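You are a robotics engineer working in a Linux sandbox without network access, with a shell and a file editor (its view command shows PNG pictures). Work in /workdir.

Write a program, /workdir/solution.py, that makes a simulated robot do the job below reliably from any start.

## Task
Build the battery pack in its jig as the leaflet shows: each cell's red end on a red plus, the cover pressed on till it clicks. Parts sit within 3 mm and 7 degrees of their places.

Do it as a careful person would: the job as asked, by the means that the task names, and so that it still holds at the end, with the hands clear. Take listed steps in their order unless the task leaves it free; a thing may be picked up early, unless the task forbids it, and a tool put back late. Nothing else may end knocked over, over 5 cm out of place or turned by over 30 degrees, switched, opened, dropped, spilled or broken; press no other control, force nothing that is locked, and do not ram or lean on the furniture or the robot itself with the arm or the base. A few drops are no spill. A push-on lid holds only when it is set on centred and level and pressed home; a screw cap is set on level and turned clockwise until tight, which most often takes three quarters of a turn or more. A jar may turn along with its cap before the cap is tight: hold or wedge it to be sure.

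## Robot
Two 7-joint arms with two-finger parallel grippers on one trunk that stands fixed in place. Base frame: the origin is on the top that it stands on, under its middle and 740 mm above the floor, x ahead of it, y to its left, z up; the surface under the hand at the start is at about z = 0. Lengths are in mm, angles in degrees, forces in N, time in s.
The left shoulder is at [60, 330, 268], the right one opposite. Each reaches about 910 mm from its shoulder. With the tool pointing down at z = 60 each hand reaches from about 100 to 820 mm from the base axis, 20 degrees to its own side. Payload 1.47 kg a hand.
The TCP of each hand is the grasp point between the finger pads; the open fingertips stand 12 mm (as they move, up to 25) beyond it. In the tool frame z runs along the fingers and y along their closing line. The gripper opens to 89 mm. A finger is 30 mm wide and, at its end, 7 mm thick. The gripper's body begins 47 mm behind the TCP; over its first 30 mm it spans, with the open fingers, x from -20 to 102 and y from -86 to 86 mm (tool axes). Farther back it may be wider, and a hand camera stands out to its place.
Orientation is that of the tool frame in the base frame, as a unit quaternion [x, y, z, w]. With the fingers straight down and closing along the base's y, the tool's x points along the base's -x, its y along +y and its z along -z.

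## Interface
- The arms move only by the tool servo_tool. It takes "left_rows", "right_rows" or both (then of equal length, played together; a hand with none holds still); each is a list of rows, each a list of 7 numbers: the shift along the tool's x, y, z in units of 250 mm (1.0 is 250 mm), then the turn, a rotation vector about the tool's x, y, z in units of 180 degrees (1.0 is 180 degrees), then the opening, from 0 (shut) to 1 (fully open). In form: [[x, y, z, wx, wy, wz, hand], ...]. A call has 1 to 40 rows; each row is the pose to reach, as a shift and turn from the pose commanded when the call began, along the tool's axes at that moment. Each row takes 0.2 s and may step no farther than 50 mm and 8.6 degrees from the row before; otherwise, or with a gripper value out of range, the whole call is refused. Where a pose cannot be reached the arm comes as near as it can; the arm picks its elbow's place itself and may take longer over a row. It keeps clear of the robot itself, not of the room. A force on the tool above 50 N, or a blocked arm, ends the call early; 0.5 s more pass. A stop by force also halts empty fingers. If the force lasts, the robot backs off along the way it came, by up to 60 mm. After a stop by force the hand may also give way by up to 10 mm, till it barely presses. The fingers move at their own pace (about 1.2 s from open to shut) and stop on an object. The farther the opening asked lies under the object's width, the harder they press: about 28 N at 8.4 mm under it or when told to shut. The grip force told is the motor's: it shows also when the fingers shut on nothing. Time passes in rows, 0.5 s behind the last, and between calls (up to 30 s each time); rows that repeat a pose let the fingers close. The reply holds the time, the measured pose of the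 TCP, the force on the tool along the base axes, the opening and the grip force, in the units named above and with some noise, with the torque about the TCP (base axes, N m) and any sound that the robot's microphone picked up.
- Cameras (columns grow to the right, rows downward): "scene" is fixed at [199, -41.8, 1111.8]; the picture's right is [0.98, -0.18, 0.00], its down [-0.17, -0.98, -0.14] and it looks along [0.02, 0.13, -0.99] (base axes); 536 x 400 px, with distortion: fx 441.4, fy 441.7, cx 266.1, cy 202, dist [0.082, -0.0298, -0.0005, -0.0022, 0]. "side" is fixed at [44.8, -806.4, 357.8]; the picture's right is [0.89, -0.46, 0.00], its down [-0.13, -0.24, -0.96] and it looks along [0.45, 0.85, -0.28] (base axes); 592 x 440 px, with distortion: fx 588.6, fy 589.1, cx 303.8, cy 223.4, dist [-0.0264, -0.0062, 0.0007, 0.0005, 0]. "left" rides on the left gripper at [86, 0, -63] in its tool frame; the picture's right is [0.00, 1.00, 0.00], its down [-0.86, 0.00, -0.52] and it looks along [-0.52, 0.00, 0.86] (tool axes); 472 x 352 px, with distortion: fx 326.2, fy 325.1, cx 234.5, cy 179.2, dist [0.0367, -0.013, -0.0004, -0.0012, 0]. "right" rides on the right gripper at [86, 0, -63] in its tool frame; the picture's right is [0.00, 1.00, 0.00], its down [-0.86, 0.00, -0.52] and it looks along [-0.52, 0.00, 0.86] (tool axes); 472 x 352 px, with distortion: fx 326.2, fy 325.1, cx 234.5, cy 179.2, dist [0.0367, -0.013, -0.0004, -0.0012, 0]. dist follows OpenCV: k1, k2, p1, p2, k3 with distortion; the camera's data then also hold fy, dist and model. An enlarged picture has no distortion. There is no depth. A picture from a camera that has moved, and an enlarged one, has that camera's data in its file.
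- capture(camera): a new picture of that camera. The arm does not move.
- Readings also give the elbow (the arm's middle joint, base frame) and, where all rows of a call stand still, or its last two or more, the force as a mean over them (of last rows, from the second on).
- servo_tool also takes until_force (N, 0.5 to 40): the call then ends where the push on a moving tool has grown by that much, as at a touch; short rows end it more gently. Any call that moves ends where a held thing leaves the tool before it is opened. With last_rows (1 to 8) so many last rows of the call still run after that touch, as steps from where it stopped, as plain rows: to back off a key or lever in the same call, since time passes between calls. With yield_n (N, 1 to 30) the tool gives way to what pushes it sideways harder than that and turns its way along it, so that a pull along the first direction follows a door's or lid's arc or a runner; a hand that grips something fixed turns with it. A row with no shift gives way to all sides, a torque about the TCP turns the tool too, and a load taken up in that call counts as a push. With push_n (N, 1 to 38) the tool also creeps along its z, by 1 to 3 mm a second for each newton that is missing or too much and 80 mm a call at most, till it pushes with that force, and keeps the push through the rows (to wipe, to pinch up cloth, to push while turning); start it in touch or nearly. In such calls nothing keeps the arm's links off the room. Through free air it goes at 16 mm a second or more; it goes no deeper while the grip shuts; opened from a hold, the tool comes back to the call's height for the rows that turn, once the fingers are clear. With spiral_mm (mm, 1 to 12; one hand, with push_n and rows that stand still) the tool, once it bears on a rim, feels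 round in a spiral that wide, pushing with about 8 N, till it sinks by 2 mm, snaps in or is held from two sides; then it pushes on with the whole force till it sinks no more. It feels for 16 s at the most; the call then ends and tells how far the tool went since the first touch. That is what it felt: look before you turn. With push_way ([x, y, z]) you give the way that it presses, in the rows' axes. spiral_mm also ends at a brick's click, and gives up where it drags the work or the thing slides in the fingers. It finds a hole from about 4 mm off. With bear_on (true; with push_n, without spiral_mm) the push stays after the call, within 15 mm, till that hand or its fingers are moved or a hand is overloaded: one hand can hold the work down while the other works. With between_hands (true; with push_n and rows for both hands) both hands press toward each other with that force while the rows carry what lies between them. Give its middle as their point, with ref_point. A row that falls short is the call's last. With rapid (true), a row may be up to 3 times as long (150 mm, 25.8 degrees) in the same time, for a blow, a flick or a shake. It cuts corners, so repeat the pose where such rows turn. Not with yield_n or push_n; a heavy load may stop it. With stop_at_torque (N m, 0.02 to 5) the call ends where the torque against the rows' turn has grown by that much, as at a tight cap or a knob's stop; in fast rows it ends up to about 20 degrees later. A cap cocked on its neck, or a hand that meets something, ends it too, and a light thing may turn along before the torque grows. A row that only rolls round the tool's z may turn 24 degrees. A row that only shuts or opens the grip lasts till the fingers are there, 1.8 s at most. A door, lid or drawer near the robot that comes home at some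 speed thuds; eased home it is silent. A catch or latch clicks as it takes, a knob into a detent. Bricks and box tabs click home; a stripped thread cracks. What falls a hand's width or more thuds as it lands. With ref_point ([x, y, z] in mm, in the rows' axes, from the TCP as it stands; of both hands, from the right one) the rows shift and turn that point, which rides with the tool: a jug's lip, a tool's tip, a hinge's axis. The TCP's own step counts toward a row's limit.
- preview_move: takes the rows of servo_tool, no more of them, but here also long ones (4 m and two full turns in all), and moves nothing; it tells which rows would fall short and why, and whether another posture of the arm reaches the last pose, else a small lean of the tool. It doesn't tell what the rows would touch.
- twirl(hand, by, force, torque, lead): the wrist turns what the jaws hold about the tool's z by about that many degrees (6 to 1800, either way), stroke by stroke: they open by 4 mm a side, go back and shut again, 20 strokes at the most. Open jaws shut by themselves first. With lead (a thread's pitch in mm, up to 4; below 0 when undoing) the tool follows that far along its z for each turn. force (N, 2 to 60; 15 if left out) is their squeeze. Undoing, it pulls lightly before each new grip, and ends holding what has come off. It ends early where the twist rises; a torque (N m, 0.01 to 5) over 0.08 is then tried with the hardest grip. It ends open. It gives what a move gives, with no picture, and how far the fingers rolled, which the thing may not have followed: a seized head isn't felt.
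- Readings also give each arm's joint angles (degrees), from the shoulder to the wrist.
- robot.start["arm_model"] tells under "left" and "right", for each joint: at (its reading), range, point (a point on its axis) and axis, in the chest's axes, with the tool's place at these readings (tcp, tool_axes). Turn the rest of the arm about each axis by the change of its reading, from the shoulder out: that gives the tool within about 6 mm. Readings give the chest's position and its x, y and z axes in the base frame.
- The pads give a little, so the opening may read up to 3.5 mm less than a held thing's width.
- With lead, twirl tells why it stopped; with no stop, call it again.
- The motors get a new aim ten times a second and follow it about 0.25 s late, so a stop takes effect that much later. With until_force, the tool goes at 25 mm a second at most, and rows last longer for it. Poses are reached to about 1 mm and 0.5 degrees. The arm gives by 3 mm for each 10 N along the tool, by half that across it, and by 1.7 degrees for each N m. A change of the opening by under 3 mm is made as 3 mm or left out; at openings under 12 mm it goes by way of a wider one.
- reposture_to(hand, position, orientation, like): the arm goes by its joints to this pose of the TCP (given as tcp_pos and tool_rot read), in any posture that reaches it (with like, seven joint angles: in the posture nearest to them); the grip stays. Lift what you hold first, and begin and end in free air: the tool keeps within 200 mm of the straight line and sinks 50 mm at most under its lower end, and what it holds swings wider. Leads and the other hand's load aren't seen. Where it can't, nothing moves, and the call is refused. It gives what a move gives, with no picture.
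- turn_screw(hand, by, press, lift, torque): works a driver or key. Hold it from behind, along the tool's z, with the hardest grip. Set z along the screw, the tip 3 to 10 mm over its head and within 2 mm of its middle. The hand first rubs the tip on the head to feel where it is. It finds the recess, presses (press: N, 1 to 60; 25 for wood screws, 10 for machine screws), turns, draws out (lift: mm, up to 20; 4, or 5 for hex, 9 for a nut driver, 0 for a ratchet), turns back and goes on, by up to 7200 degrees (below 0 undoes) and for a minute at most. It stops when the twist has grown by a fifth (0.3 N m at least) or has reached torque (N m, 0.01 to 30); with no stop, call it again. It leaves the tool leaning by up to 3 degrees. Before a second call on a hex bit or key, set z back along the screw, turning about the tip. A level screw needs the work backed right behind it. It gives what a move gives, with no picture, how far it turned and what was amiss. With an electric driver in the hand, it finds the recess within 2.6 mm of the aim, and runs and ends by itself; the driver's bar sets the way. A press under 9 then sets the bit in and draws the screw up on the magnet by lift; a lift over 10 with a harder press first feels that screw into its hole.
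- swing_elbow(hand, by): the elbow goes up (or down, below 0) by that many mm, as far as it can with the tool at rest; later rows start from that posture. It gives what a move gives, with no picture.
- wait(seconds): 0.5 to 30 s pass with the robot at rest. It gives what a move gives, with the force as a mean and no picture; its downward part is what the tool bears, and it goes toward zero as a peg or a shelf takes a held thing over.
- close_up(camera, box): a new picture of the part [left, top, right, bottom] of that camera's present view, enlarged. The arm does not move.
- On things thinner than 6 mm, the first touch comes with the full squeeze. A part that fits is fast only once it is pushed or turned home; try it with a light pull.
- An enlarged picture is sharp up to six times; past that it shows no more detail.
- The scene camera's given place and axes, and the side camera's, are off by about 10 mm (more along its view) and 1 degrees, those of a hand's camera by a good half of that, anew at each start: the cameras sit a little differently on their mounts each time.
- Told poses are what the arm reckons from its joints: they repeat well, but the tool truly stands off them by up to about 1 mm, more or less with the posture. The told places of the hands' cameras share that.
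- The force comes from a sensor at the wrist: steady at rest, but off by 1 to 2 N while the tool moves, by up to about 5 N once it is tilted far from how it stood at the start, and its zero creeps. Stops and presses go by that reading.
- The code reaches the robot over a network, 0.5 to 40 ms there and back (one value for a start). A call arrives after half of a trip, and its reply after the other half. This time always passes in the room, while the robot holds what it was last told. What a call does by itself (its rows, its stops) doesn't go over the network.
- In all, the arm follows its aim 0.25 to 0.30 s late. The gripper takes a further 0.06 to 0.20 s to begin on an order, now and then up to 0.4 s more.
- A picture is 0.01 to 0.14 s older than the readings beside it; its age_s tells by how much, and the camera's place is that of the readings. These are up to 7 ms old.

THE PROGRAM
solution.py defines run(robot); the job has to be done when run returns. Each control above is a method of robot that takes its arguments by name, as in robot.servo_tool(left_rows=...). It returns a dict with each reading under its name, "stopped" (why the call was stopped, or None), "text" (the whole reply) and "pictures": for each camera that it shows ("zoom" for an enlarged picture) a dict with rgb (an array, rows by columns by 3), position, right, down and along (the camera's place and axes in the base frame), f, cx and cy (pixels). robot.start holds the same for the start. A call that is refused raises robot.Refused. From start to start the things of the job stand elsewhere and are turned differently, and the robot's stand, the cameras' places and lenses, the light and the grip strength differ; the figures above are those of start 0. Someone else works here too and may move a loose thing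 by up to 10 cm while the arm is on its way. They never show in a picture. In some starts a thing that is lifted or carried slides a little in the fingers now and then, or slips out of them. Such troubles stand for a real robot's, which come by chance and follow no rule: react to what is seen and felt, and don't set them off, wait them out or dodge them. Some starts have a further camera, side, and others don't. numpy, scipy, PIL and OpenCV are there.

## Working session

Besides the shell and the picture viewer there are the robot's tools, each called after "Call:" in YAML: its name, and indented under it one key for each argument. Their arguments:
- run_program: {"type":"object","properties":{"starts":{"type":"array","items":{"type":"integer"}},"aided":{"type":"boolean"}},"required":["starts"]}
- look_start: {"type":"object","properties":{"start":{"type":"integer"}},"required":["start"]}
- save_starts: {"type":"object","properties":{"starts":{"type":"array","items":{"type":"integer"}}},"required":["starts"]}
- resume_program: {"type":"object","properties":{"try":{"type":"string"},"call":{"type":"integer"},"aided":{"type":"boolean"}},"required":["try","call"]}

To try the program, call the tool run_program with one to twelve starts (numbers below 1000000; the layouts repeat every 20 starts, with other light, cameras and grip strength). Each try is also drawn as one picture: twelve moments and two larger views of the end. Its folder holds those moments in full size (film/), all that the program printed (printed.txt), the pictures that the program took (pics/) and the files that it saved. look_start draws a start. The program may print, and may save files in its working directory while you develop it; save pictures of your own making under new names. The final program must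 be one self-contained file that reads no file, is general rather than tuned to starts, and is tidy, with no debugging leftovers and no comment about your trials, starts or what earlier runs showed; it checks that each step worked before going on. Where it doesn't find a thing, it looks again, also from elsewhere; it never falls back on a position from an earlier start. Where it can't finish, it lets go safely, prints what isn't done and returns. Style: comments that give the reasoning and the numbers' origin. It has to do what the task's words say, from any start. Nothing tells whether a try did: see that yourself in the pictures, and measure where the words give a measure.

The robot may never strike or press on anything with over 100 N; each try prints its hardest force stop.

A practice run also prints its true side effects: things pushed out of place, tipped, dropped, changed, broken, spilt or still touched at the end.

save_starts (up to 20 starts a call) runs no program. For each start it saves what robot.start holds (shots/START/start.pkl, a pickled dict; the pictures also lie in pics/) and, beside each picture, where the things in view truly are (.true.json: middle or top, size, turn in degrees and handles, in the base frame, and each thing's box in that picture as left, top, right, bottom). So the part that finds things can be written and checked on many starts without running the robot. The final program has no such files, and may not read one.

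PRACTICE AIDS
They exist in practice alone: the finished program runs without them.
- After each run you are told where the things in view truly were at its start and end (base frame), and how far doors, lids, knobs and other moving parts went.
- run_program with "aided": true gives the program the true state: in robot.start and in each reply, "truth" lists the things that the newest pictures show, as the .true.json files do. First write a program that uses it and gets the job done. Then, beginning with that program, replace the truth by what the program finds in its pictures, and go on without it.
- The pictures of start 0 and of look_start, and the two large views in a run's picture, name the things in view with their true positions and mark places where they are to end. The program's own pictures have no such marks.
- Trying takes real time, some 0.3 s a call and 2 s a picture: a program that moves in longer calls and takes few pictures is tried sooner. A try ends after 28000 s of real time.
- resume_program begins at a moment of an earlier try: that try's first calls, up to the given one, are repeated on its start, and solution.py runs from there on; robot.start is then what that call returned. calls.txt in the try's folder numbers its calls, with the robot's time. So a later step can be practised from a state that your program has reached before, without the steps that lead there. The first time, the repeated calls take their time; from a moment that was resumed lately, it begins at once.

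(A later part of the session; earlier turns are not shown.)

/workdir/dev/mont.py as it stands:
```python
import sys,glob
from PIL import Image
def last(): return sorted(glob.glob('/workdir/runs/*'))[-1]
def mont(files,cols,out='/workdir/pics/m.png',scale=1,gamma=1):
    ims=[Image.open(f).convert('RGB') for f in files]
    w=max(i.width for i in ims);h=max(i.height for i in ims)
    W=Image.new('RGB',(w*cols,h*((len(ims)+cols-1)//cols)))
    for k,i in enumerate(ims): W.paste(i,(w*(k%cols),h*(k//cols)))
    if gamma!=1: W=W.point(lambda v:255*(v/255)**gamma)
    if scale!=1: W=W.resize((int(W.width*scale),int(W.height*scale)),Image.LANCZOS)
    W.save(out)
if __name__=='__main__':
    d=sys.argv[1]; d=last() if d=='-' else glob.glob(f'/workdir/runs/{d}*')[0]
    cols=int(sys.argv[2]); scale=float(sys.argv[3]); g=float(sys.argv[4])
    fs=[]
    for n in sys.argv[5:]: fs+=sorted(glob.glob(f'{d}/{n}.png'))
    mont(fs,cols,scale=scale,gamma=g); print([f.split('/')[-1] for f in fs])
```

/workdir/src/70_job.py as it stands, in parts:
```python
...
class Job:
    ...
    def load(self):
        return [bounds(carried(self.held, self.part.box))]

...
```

```bash
cd /workdir && grep '#' runs/011_start0/calls.log | cut -c1-175 | sed 's/^   # //' | tail -90
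```

```text
grip 34 11.75 [ 23.5    0.    29.62 180.    -0.     0.  ]
near circuit board 0.92 [-0.   -0.58 -0.    0.01 -0.01  0.09] truth err [ 0.7 -0.6 -0.5] yaw -0.2 tilt 0
hand circuit board 0.64 [-0.31  0.02 -0.02 -0.29 -0.01 -0.15] truth err [ 1.  -1.   0.2] yaw -0.0 tilt 0
hand circuit board 0.63 [-0.4  -0.17 -0.25  0.03  0.85 -0.03] truth err [ 1.1 -0.1  0.6] yaw 0.2 tilt 0
lowered (0, 0) [-0.42 -0.01 -0.12] 0 [0.8 0.3 0.8]
locate circuit board 0.53 1 truth err [ 1.1  0.8 -0.5] yaw -0.0 tilt 0
locate circuit board 0.53 1 truth err [ 1.1  0.8 -0.5] yaw -0.0 tilt 0
SEAT [-0.18  0.04 -0.52 -0.13  0.18 -0.08]
===== the release button
locate release button 0.74 3 truth err [ 0.2 -0.1  0. ] yaw 4.5 tilt 0
locate release button 0.74 3 truth err [ 0.2 -0.1  0. ] yaw 4.5 tilt 0
grip 12 0.0 [   0.      0.     55.12  127.28 -127.28    0.  ]
near release button 0.87 [ 0.31 -0.21 -0.   -0.   -0.   -4.2 ] truth err [0.3 0.3 0. ] yaw 0.3 tilt 0
hand release button 0.8 [-0.43 -0.02  0.    0.28 -0.   -0.96] truth err [ 0.4 -0.2  0.5] yaw 1.3 tilt 0
hand release button 0.91 [ 0.08  0.05 -0.   -0.03  0.   -0.01] truth err [ 1.5 -0.9  0.4] yaw 0.9 tilt 0
lowered (0, 0) [ 0.1  -0.19  0.1 ] 0 [0.7 0.2 0.9]
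locate release button 0.73 2 truth err [ 1.5 -0.7 -1.2] yaw 0.1 tilt 0
locate release button 0.73 2 truth err [ 1.5 -0.7 -1.2] yaw 0.1 tilt 0
SEAT [-0.6  -0.33 -1.31  0.17  0.84 -0.94]
===== the cover
locate cover 0.42 1 truth err [ 0.8  1.2 -0. ] yaw -0.3 tilt 0
locate cover 0.42 1 truth err [ 0.8  1.2 -0. ] yaw -0.3 tilt 0
grip 46.4 320.0 [ -7.98  -0.    56.93 177.27  -0.    31.26]
near cover 0.79 [ 0.94  0.82 -0.   -0.    0.02  0.02] truth err [ 0.4  0.  -0. ] yaw -0.2 tilt 0
hand cover 0.65 [-0.37 -0.59  0.02  0.36 -0.    0.12] truth err [ 0.4 -0.9  0.5] yaw -0.2 tilt 0
ASIDE
hand cover 0.99 [-0.33  0.51  2.55 -0.33 -6.88  0.15] truth err [ 0.4  0.  -1.2] yaw 0.3 tilt 7
lowered (0, 0) [-0.21 -0.49 -1.25] 0 [0.3 0.3 1.1]
locate cover 0.6 1 truth err [ 0.3  1.6 -0. ] yaw -0.2 tilt 0
locate cover 0.6 1 truth err [ 0.3  1.6 -0. ] yaw -0.2 tilt 0
grip 46.4 0.0 [  0.     0.    55.34   0.   180.     0.  ]
near cover 0.56 [-0.06  1.08 -0.02 -0.   -0.01  0.  ] truth err [ 0.9  0.7 -0. ] yaw -0.2 tilt 0
hand cover 0.75 [-0.36 -0.3   0.1  -0.48 -0.02 -0.26] truth err [ 1.2  0.4 -0.1] yaw -0.0 tilt 0
hand cover 0.68 [-0.09 -0.01  1.02  0.02 -0.5   0.03] truth err [ 1.3 -0.  -1.1] yaw 0.0 tilt 1
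lowered (0, 0) [-0.34  0.23 -1.14] 0 [0.6 0.2 1. ]
6.0
ipper_force: 26.5
ht_gripper_force: 26.3
ht_gripper_force: 26.6
locate cover 0.54 1 truth err [ 1.3  0.4 -1.5] yaw -0.0 tilt 0
locate cover 0.54 1 truth err [ 1.3  0.4 -1.5] yaw -0.0 tilt 0
SEAT [ 0.17 -0.43 -3.02 -0.02  0.02 -0.09]
grip 46.4 0.0 [ -0.     0.    55.34   0.   180.     0.  ]
near cover 0.41 [ 0.43  0.    0.01 -0.   -0.   -0.03] truth err [ 1.4 -0.  -1.5] yaw -0.1 tilt 0
hand cover 0.69 [-0.19 -0.13  0.    0.02 -0.   -0.03] truth err [ 1.6  0.1 -1.1] yaw -0.1 tilt 0
hand cover 0.66 [-0.02 -0.03  0.04  0.02 -0.14 -0.04] truth err [ 1.4  0.5 -1.2] yaw -0.1 tilt 0
lowered (0, 0) [ 0.26  0.03 -2.95] 0 [ 0.9  0.2 -2.7]
6.0
6.0
ht_gripper_force: 26.0
ht_gripper_force: 26.3
locate cover 0.57 1 truth err [ 1.   1.1 -1.7] yaw -0.1 tilt 0
locate cover 0.57 1 truth err [ 1.   1.1 -1.7] yaw -0.1 tilt 0
SEAT [-0.56 -0.62 -3.19  0.02 -0.02 -0.1 ]
grip 46.4 0.0 [  0.     0.    55.34   0.   180.     0.  ]
near cover 0.43 [ 0.37  0.25  0.01 -0.   -0.   -0.07] truth err [ 1.3  0.7 -1.7] yaw -0.1 tilt 0
hand cover 0.69 [-0.15 -0.17 -0.09 -0.02  0.01 -0.03] truth err [ 1.6  0.7 -1.4] yaw -0.1 tilt 0
hand cover 0.67 [ 0.05 -0.   -0.32  0.   -0.15 -0.03] truth err [ 0.8  0.5 -1.4] yaw -0.0 tilt 0
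lowered (0, 0) [-0.28 -0.14 -3.06] 0 [ 0.8  0.5 -3.3]
6.0
6.0
ht_gripper_force: 23.6
ht_gripper_force: 23.9
locate cover 0.57 1 truth err [ 1.3  1.2 -1.7] yaw 0.0 tilt 0
locate cover 0.57 1 truth err [ 1.3  1.2 -1.7] yaw 0.0 tilt 0
SEAT [-0.61 -0.3  -3.18  0.11  0.01 -0.  ]
TROUBLE it would not go in
search [cover 0.60 [261, 86, 21] -81 0]
===== the cover
locate cover 0.54 2 truth err [ 1.5 -0.6 -2.7] yaw 0.2 tilt 0
locate cover 0.54 2 truth err [ 1.5 -0.6 -2.7] yaw 0.2 tilt 0
grip 46.4 0.0 [ -0.    -0.    55.34   0.   180.     0.  ]
near cover 0.22 [-0.13  0.62  0.   -0.    0.01  0.2 ] truth err [ 2.1 -0.3 -2.6] yaw 0.4 tilt 0
TROUBLE the cover has moved
search [cover 0.60 [261, 86, 21] -81 0]
===== the cover
locate cover 0.54 2 truth err [ 1.3 -0.5 -2.6] yaw 0.3 tilt 0
locate cover 0.54 2 truth err [ 1.3 -0.5 -2.6] yaw 0.3 tilt 0
grip 46.4 0.0 [ -0.     0.    55.34   0.   180.     0.  ]
near cover 0.39 [-0.94  0.84  0.    0.    0.   -0.14] truth err [ 2.   0.6 -2.6] yaw 0.2 tilt 0
hand cover 0.5 [-0.18 -0.4  -0.02 -0.7   0.01  0.08] truth err [ 1.8  0.7 -2.3] yaw 0.1 tilt 0
hand cover 0.61 [ 0.18 -0.23 -1.27  0.18 -0.27 -0.12] truth err [ 1.3  0.3 -0.7] yaw 0.3 tilt 1
lowered (0, 0) [-0.52 -0.02  4.98] 0 [ 0.9  0.5 -3. ]
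6.0
ht_gripper_force: 25.8
ht_gripper_force: 25.5
ht_gripper_force: 26.5
locate cover 0.6 1 truth err [ 0.9  0.5 -2.5] yaw 0.6 tilt 3
locate cover 0.6 1 truth err [ 0.9  0.5 -2.5] yaw 0.6 tilt 3
SEAT [-1.99 -0.45 -0.03  0.59  2.85  0.58]
```

View /workdir/runs/011_start0/film.png

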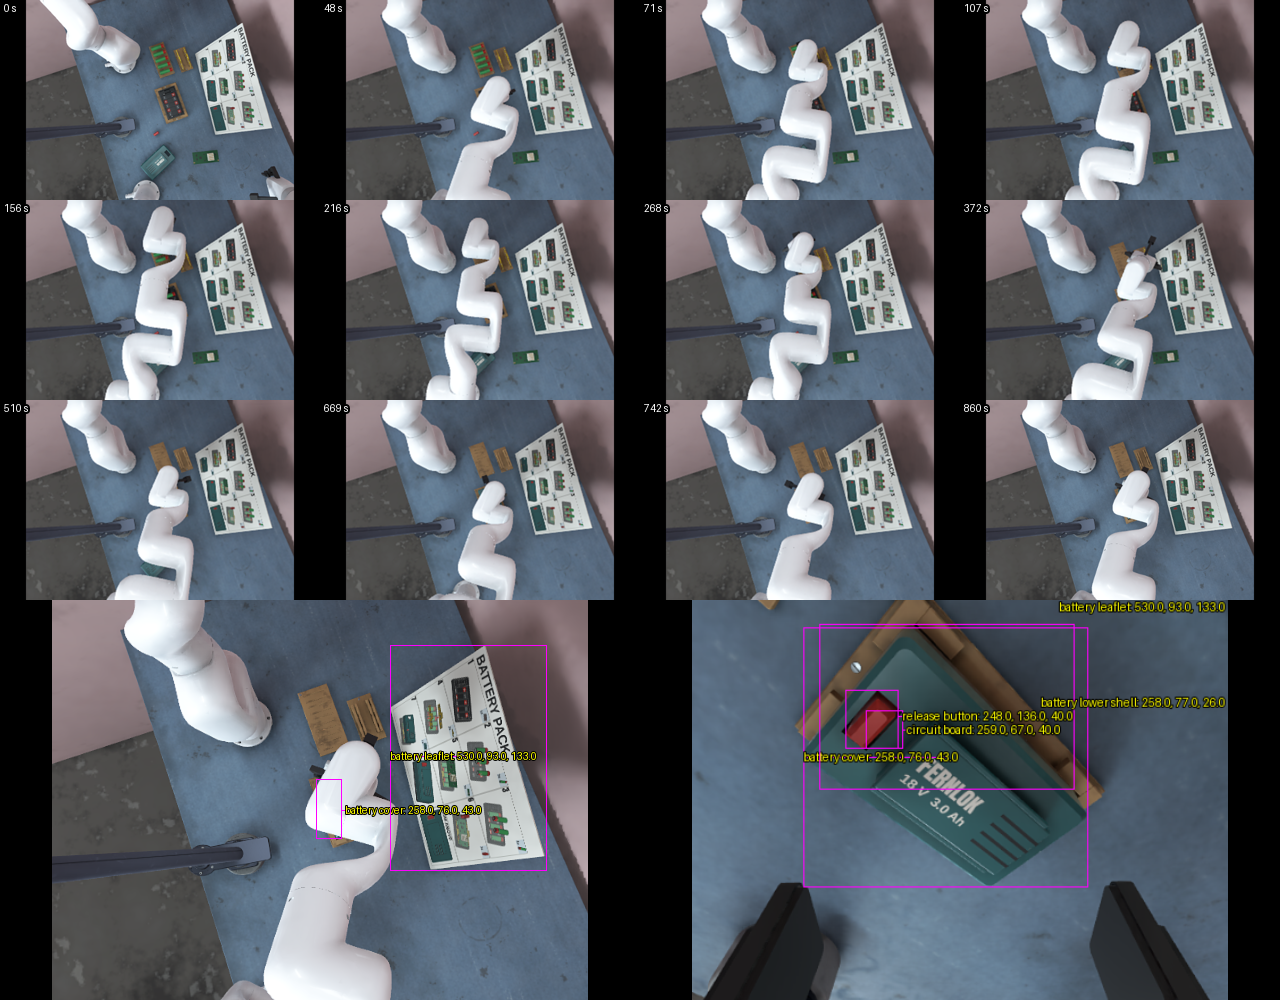

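```bash
cd /workdir && cat > /tmp/a.py <<'E'
import pickle
log=pickle.load(open('runs/011_start0/log.pkl','rb'))
idx=[i for i,(n,k,r) in enumerate(log) if 'push_n' in k]
print(idx)
for i in range(idx[0]-4,idx[3]+6):
    n,k,r=log[i]
    if isinstance(r,dict):
        print(i,n,{a:b for a,b in k.items() if 'rows' not in a},r.get('right_tcp_pos'),r.get('right_force'),[l for l in r['text'].split('\n') if not l.startswith(('left','right','chest','time'))], [(t['name'][-5:],t['centre'],t['foot_top_z']) for t in r.get('truth',[]) if 'cover' in t['name'] or 'shell' in t['name']] if n in('capture','close_up') else '')
print([(i,[l for l in r['text'].split('\n') if 'sound' in l or 'click' in l or 'heard' in l]) for i,(n,k,r) in enumerate(log) if isinstance(r,dict) and ('sound' in r.get('text','') or 'click' in r.get('text',''))])
E
python3 /tmp/a.py | cut -c1-330; grep '#' runs/011_start0/calls.log | cut -c1-175 | sed 's/^   # //' | head -72 | grep -vE '^(locate|grip)'
```

```text
[471, 472, 473, 474, 509, 510, 511, 512, 547, 548, 549, 550, 641, 642, 643, 644]
467 close_up {'camera': 'right', 'box': [0, 0, 472, 352]} None None ['1.00 times; it has an f, cx and cy of its own'] [('cover', [259.0, 75.0, 83.0], [61.0, 105.0]), ('shell', [259.0, 75.0, 22.0], [6.0, 37.0])]
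468 servo_tool {} [260.4, 75.5, 117.5] [0.6, 0.6, -0.5] [] 
469 servo_tool {'until_force': 8} [260.4, 75.3, 116.3] [0.8, 0.4, -0.7] [] 
470 servo_tool {'until_force': 5} [260.3, 75.3, 75.5] [0.6, 0.2, 1.0] ["stopped in row 39 (right hand): the force on the tool changed by as much as was asked; the commanded pose now lies on the row's line, as far along as the tool got"] 
471 servo_tool {'push_n': 12} [260.2, 75.7, 74.7] [-1.6, -2.2, 10.6] [] 
472 servo_tool {'push_n': 20} [260.2, 75.4, 73.4] [-3.4, -7.8, 18.3] ['heard: snap'] 
473 servo_tool {'push_n': 30} [260.0, 76.2, 70.6] [-5.3, -10.8, 28.1] [] 
474 servo_tool {'push_n': 38} [260.1, 76.3, 70.4] [-7.3, -15.1, 37.0] [] 
475 servo_tool {} [259.8, 75.9, 70.5] [0.9, 0.6, 0.2] [] 
476 wait {'seconds': 0.5} [259.8, 76.0, 70.6] [0.9, 0.5, 0.1] [] 
477 servo_tool {} [259.8, 74.9, 77.0] [0.9, 0.7, 0.0] [] 
478 servo_tool {} [259.8, 74.2, 88.9] [0.9, 0.4, -0.1] [] 
479 servo_tool {} [260.2, 74.7, 89.3] [0.9, 0.4, 0.2] [] 
[]
cal [ 0.61 -1.45 -9.78  0.04  0.08  0.19 -2.57  0.19 -0.49] [10, 9, 10, 10, 10]
shell [259.69  74.62] -80.95902292284843 0.21623797813302115
loose [cell 0.75 [254, 302, 15] -81 0] [cell 0.74 [260, 269, 15] -82 0] [cell 0.74 [244, 368, 15] -80 0] [cell 0.72 [249, 335, 15] -80 0] [cell 0.71 [265, 236, 15] -81 0]
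===== the cell in bay 1
near cell 0.97 [-0.07  0.24 -0.02  0.    0.   -0.16] truth err [1.7 0.1 0.3] yaw -0.1 tilt 90
hand cell 0.81 [-0.42 -0.22  0.   -0.3  -0.   -0.36] truth err [ 1.9 -0.2  0.4] yaw 0.3 tilt 90
hand cell 0.99 [ 0.1  -0.04 -0.01  0.   -0.    0.02] truth err [ 1.4 -0.6  0.5] yaw -0.1 tilt 90
lowered (0, 0) [0.05 0.22 7.58] 7.247444859493363 [-0.3  0.1 -0.1]
SEAT [-0.75  0.17  0.22  0.01 -0.   -0.14]
===== the cell in bay 3
near cell 1.0 [ 0.18 -0.52  0.    0.    0.    0.02] truth err [1.1 0.4 0.3] yaw 0.0 tilt 90
hand cell 0.99 [-0.03 -0.37 -0.01  0.22 -0.    0.17] truth err [ 1.4 -0.1  1. ] yaw -0.1 tilt 90
hand cell 0.71 [-0.07  0.08  0.   -0.03  0.   -0.  ] truth err [ 0.8 -0.2  1. ] yaw -0.1 tilt 90
lowered (0, 0) [-0.19 -0.26  6.8 ] 7.024135817043746 [-0.2  0.5  0.1]
SEAT [-0.81 -0.74 -0.03 -0.59  0.   -0.32]
===== the cell in bay 5
near cell 0.92 [ 0.74  0.2  -0.01  0.    0.    0.15] truth err [ 1.5 -0.3  0.3] yaw 0.1 tilt 90
hand cell 0.71 [ 0.31 -0.19  0.04 -0.46  0.   -0.54] truth err [1.5 0.2 0.5] yaw 0.6 tilt 90
hand cell 1.0 [ 0.12 -0.14  0.01 -0.1   0.    0.09] truth err [1.3 0.4 0.4] yaw 0.2 tilt 91
lowered (0, 0) [-0.22  0.06  7.74] 7.703707257970702 [-0.2  0.2  0.2]
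SEAT [-0.73  0.37 -0.01 -1.72  0.01 -0.9 ]
===== the cell in bay 2
near cell 0.94 [ 0.42  0.32 -0.01 -0.    0.    0.15] truth err [ 1.4 -0.6  0.3] yaw 0.0 tilt 90
hand cell 0.79 [ 0.3  -0.03  0.06  0.41  0.    0.37] truth err [ 1.6 -0.2  0.6] yaw -0.4 tilt 90
hand cell 0.99 [ 0.16 -0.14 -0.    0.02 -0.    0.01] truth err [ 0.6 -0.4  1.1] yaw -0.2 tilt 89
lowered (0, 0) [-0.09 -0.11  7.42] 7.174946834040188 [-0.4  0.2 -0.4]
SEAT [ 0.04  0.51 -0.63  0.14  0.    0.55]
===== the cell in bay 4
near cell 1.0 [-0.19  0.04  0.    0.   -0.    0.32] truth err [1.7 0.7 0.3] yaw 0.3 tilt 90
hand cell 0.91 [-0.03 -0.1   0.02  0.14  0.    0.36] truth err [1.4 0.5 0.6] yaw -0.1 tilt 90
hand cell 0.8 [-0.04  0.03 -0.01  0.06 -0.   -0.07] truth err [ 1.6 -0.4 -0.4] yaw -0.0 tilt 90
lowered (0, 0) [-0.02 -0.34  6.85] 6.692186579762328 [ 0.   0.5 -0.3]
SEAT [ 0.18  0.1   0.53  0.24 -0.   -0.22]
===== the far contact strip
near contact strip 0.91 [-0.3   0.04  0.   -0.    0.   -0.16] truth err [ 1.9 -0.7  0. ] yaw 179.9 tilt 0
hand contact strip 0.89 [ 0.01 -0.26  0.01 -0.6   0.   -0.13] truth err [ 2.1 -0.5  0.2] yaw -180.0 tilt 0
hand contact strip 0.95 [ 0.55  0.   -0.   -0.13 -0.    0.09] truth err [1.1 0.1 0.1] yaw 180.0 tilt 1
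lowered (0, 0) [-0.1   0.02 -0.28] 0 [0.4 0.2 0.8]
SEAT [-0.11 -0.29 -0.64 -0.23 -0.06 -0.04]
===== the near contact strip
```

```bash
cd /workdir && grep '#' runs/011_start1/calls.log | cut -c1-220 | sed 's/^   # //' | uniq | tail -52
```

```text
hand cell 0.98 [ 0.46 -0.55  0.03 -0.28  0.   -0.41] truth err [-0.4 -2.1  0.2] yaw -0.0 tilt 90
hand cell 0.99 [ 0.14 -0.02 -0.01  0.   -0.   -0.01] truth err [ 0.  -1.6  0.2] yaw 0.6 tilt 91
lowered (0, 0) [-0.02  0.59  7.02] 7.233097692618884 [-0.1  0.   0.8]
locate cell 0.76 2 truth err [ 0.4 -1.   0.8] yaw 0.3 tilt 90
SEAT [-0.    1.01  0.44 -0.25  0.   -0.1 ]
===== the cell in bay 3
locate cell 0.73 2 truth err [-0.  -0.4  0.3] yaw 0.4 tilt 90
grip 65 0.0 [ -0.    -0.    18.93   0.   180.     0.  ]
near cell 0.98 [ 0.94 -0.33  0.01  0.    0.   -0.17] truth err [-0.2 -1.4  0.3] yaw 0.2 tilt 90
hand cell 0.99 [ 0.36 -0.92  0.03 -0.36  0.   -0.36] truth err [ 0.5 -1.6  0.2] yaw 0.6 tilt 90
hand cell 0.93 [ 0.14 -0.03 -0.01  0.   -0.   -0.  ] truth err [-0.1 -1.1  0.3] yaw 0.6 tilt 90
lowered (0, 0) [ 0.04 -0.29  7.61] 7.4580875241593105 [ 0.1  0.  -0.1]
locate cell 0.81 2 truth err [ 0.5 -0.7  1.5] yaw 0.4 tilt 90
SEAT [-0.35  0.89  1.06 -0.65  0.01 -1.04]
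===== the cell in bay 5
locate cell 0.68 2 truth err [-0.1 -0.6  0.3] yaw 0.4 tilt 90
grip 65 0.0 [  0.     0.    18.93   0.   180.     0.  ]
near cell 0.96 [ 1.12 -0.72  0.01  0.    0.   -0.21] truth err [-0.6 -1.9  0.3] yaw 0.2 tilt 90
hand cell 0.99 [ 0.46 -0.71  0.03 -0.31  0.   -0.29] truth err [ 0.1 -2.1  0.4] yaw 0.5 tilt 90
hand cell 1.0 [ 0.21 -0.02 -0.    0.04 -0.   -0.05] truth err [-0.6 -1.8  0.4] yaw 0.6 tilt 90
lowered (0, 0) [ 0.11 -0.1   7.7 ] 7.205797305613775 [ 0.2  0.  -0.2]
locate cell 0.74 2 truth err [ 0.5 -0.9  0.9] yaw 0.4 tilt 90
SEAT [-0.2   0.52  0.52 -0.92  0.   -0.06]
===== the cell in bay 2
locate cell 0.64 2 truth err [-0.4 -1.4  0.3] yaw 0.4 tilt 90
grip 65 0.0 [  0.     0.    18.93   0.   180.     0.  ]
near cell 0.96 [ 0.65 -0.4   0.01  0.    0.   -0.16] truth err [-0.7 -2.1  0.3] yaw 0.2 tilt 90
hand cell 0.92 [ 0.38 -0.76  0.03 -0.17  0.   -0.51] truth err [ 0.1 -1.2  0.2] yaw 0.7 tilt 90
hand cell 0.95 [ 0.1  -0.1  -0.01 -0.04 -0.    0.05] truth err [0.5 0.9 0.5] yaw 0.7 tilt 90
lowered (0, 0) [-0.08  0.13  7.7 ] 6.976721297744724 [ 0.1 -0.2  0.8]
locate cell 0.43 2 truth err [ 0.4 -0.6  0.6] yaw 0.5 tilt 82
SEAT [-1.06  1.82  4.22  7.6   0.14  2.04]
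TROUBLE the cell lies out of reach
search [cell 0.73 [241, 217, 15] -81 0] [cell 0.47 [255, -61, 15] 102 0]
===== the cell in bay 2
locate cell 0.43 2 truth err [ 0.6 -0.4  1. ] yaw 0.4 tilt 82
TROUBLE the cell lies out of reach
search [cell 0.72 [241, 217, 15] -81 0] [cell 0.35 [253, -55, 15] 96 0]
===== the cell in bay 2
locate cell 0.69 2 truth err [ 0.5 -0.4  0.3] yaw 0.4 tilt 90
grip 65 0.0 [  0.     0.    18.93   0.   180.     0.  ]
near cell 0.99 [ 0.87 -0.4   0.02 -0.   -0.   -0.  ] truth err [ 0.3 -1.3  0.3] yaw 0.4 tilt 90
hand cell 1.0 [ 0.13 -1.25  0.    0.09  0.    0.02] truth err [-0.6 -1.8  0.4] yaw 0.3 tilt 90
TROUBLE it slipped out of the fingers
search [cell 0.65 [102, 157, 15] 149 0] [cell 0.49 [255, -62, 15] 101 0]
===== the cell in bay 2
locate cell 0.43 2 truth err [ 0.5 -0.2  0.8] yaw 0.7 tilt 82
TROUBLE the cell lies out of reach
search [cell 0.65 [102, 158, 15] 149 0] [cell 0.48 [255, -62, 15] 102 0]
===== the cell in bay 2
locate cell 0.44 1 truth err [ 0.5 -0.2  1. ] yaw 0.6 tilt 82
TROUBLE the cell lies out of reach
```

```bash
cd /workdir && grep -n -B6 'slipped' runs/011_start1/calls.log | cut -c1-230; grep -B1 'lowered' runs/011_start1/calls.log | cut -c1-200;  grep -B1 'lowered' runs/011_start0/calls.log | cut -c1-160 | head -30; grep -E 'cal|shell' runs/011_start1/calls.log | head -3; ls runs/011_start0/*locate* | sed -n '33,42p'
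```

```text
318-259 wait {'seconds': 0.5} t 329.4 [242.0, 214.8, 34.8] f [0.3, 0.1, 0.9] w 65.3 21.2 q [70, 34, 1, 103, -1, 43, -27]  
319-260 close_u {'box': [87, 138, 374, 352]} 
320-   # hand cell 1.0 [ 0.13 -1.25  0.    0.09  0.    0.02] truth err [-0.6 -1.8  0.4] yaw 0.3 tilt 90
321-261 servo  t 330.8 [242.8, 214.4, 58.5] f [0.5, 0.1, 0.0] w 65.3 21.6 q [70, 32, 2, 102, -1, 46, -27]  
322-262 servo  t 331.7 [242.5, 214.0, 83.3] f [0.5, 0.0, -0.2] w 65.3 21.0 q [70, 29, 2, 102, -1, 49, -27]  
323-263 servo  t 336.0 [270.3, 23.3, 97.5] f [0.4, 0.1, 0.4] w 54.9 0.0 q [74, 1, -15, 140, 0, 39, 85] stopped in row 19 (right hand): the held thing left the tool; the commanded pose is now the measured one {'stopped in row 19 (r
324:   # TROUBLE it slipped out of the fingers
63 servo {'until_force': 5} t 85.9 [254.1, -41.4, 45.4] f [-0.1, 0.0, 0.8] w 64.7 20.5 q [56, -1, 0, 154, 0, 28, -44]  
   # lowered (0, 0) [-0.02  0.59  7.02] 7.233097692618884 [-0.1  0.   0.8]
--
104 servo {'until_force': 5} t 135.0 [260.6, -85.4, 45.8] f [0.1, 0.0, -0.1] w 65.3 21.3 q [54, -6, -3, 160, -1, 27, -48]  
   # lowered (0, 0) [ 0.04 -0.29  7.61] 7.4580875241593105 [ 0.1  0.  -0.1]
--
145 servo {'until_force': 5} t 185.1 [268.2, -130.2, 46.1] f [0.2, 0.0, -0.2] w 65.3 21.0 q [45, -12, -2, 165, 0, 27, -56]  
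   # lowered (0, 0) [ 0.11 -0.1   7.7 ] 7.205797305613775 [ 0.2  0.  -0.2]
--
187 servo {'until_force': 5} t 236.8 [254.8, -62.7, 46.4] f [0.1, -0.2, 0.8] w 65.3 20.9 q [50, -4, 4, 157, 0, 27, 134] stopped in row 14 (right hand): the force on the tool changed by as much as was 
   # lowered (0, 0) [-0.08  0.13  7.7 ] 6.976721297744724 [ 0.1 -0.2  0.8]
63 servo {'until_force': 5} t 82.8 [254.6, 110.0, 45.9] f [-0.3, 0.1, -0.1] w 64.8 25.5 q [66, 19, 0, 126, 0, 35, -32]  
   # lowered (0, 0) [0.05 0.22 7.58] 7.247444859493363 [-0.3  0.1 -0.1]
--
104 servo {'until_force': 5} t 130.5 [260.8, 65.7, 45.3] f [-0.2, 0.5, 0.1] w 64.8 25.7 q [66, 13, -2, 134, 1, 32, 144]  
   # lowered (0, 0) [-0.19 -0.26  6.8 ] 7.024135817043746 [-0.2  0.5  0.1]
--
145 servo {'until_force': 5} t 181.8 [268.9, 21.5, 45.9] f [-0.2, 0.2, 0.2] w 64.8 25.7 q [56, 8, 3, 141, 0, 30, -40]  
   # lowered (0, 0) [-0.22  0.06  7.74] 7.703707257970702 [-0.2  0.2  0.2]
--
187 servo {'until_force': 5} t 235.5 [257.5, 88.4, 45.9] f [-0.4, 0.2, -0.4] w 64.8 25.0 q [62, 16, 2, 130, 0, 34, 145]  
   # lowered (0, 0) [-0.09 -0.11  7.42] 7.174946834040188 [-0.4  0.2 -0.4]
--
229 servo {'until_force': 5} t 293.9 [264.2, 43.8, 45.7] f [0.0, 0.5, -0.3] w 64.8 25.0 q [60, 11, 1, 138, -1, 31, -37]  
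   # lowered (0, 0) [-0.02 -0.34  6.85] 6.692186579762328 [ 0.   0.5 -0.3]
--
270 servo {'until_force': 5} t 349.2 [297.9, 70.7, 55.0] f [0.4, 0.2, 0.8] w 2.4 24.2 q [56, 16, 3, 129, -1, 36, -39] stopped in row 24 (right hand): the force 
   # lowered (0, 0) [-0.1   0.02 -0.28] 0 [0.4 0.2 0.8]
--
312 servo {'until_force': 5} t 403.9 [226.0, 60.4, 53.2] f [0.5, 0.3, 2.5] w 2.4 24.5 q [58, 10, 8, 138, -1, 33, -31]  
   # lowered (0, 0) [-0.4   0.09 -2.18] 0 [0.5 0.3 2.5]
--
353 servo {'until_force': 5} t 455.6 [264.8, 41.4, 59.5] f [0.8, 0.3, 0.8] w 34.0 26.1 q [52, 8, 9, 138, -2, 33, 143] stopped in row 18 (right hand): the force 
   # lowered (0, 0) [-0.42 -0.01 -0.12] 0 [0.8 0.3 0.8]
--
394 servo {'until_force': 5} t 507.9 [250.4, 135.0, 65.2] f [0.7, 0.2, 0.9] w 12.0 27.1 q [65, 20, 3, 121, -2, 40, 62] stopped in row 28 (right hand): the force
   # lowered (0, 0) [ 0.1  -0.19  0.1 ] 0 [0.7 0.2 0.9]
--
436 servo {'until_force': 5} t 570.0 [283.5, -119.4, 56.9] f [0.3, 0.3, 1.1] w 46.0 25.7 q [148, -27, -107, 137, -22, 65, -152] stopped in row 39 (right hand): 
   # lowered (0, 0) [-0.21 -0.49 -1.25] 0 [0.3 0.3 1.1]
--
   # cal [ 1.65  2.91  6.8   0.11  0.11 -0.04 -8.11  2.14  0.66] [10, 9, 9, 8, 10]
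   # shell [258.2  -76.23] -80.56641545067802 0.27992586861855234
runs/011_start0/fit0371_057_locate.png
runs/011_start0/fit0371_058_locate.png
runs/011_start0/fit0405_062_locate.png
runs/011_start0/fit0405_063_locate.png
runs/011_start0/fit0412_064_locate.png
runs/011_start0/fit0412_065_locate.png
runs/011_start0/fit0447_069_locate.png
runs/011_start0/fit0447_070_locate.png
runs/011_start0/fit0485_074_locate.png
runs/011_start0/fit0485_075_locate.png
```

```bash
cd /workdir && python3 dev/mont.py 011_start0 3 1 .7 'fit037*_locate' 'fit0378*' 'fit0405*' 'fit0391*' 'fit0412_064*' 'fit0485*'
```

```text
['fit0371_057_locate.png', 'fit0371_058_locate.png', 'fit0405_062_locate.png', 'fit0405_063_locate.png', 'fit0391_061_hand.png', 'fit0412_064_locate.png', 'fit0485_074_locate.png', 'fit0485_075_locate.png']
```

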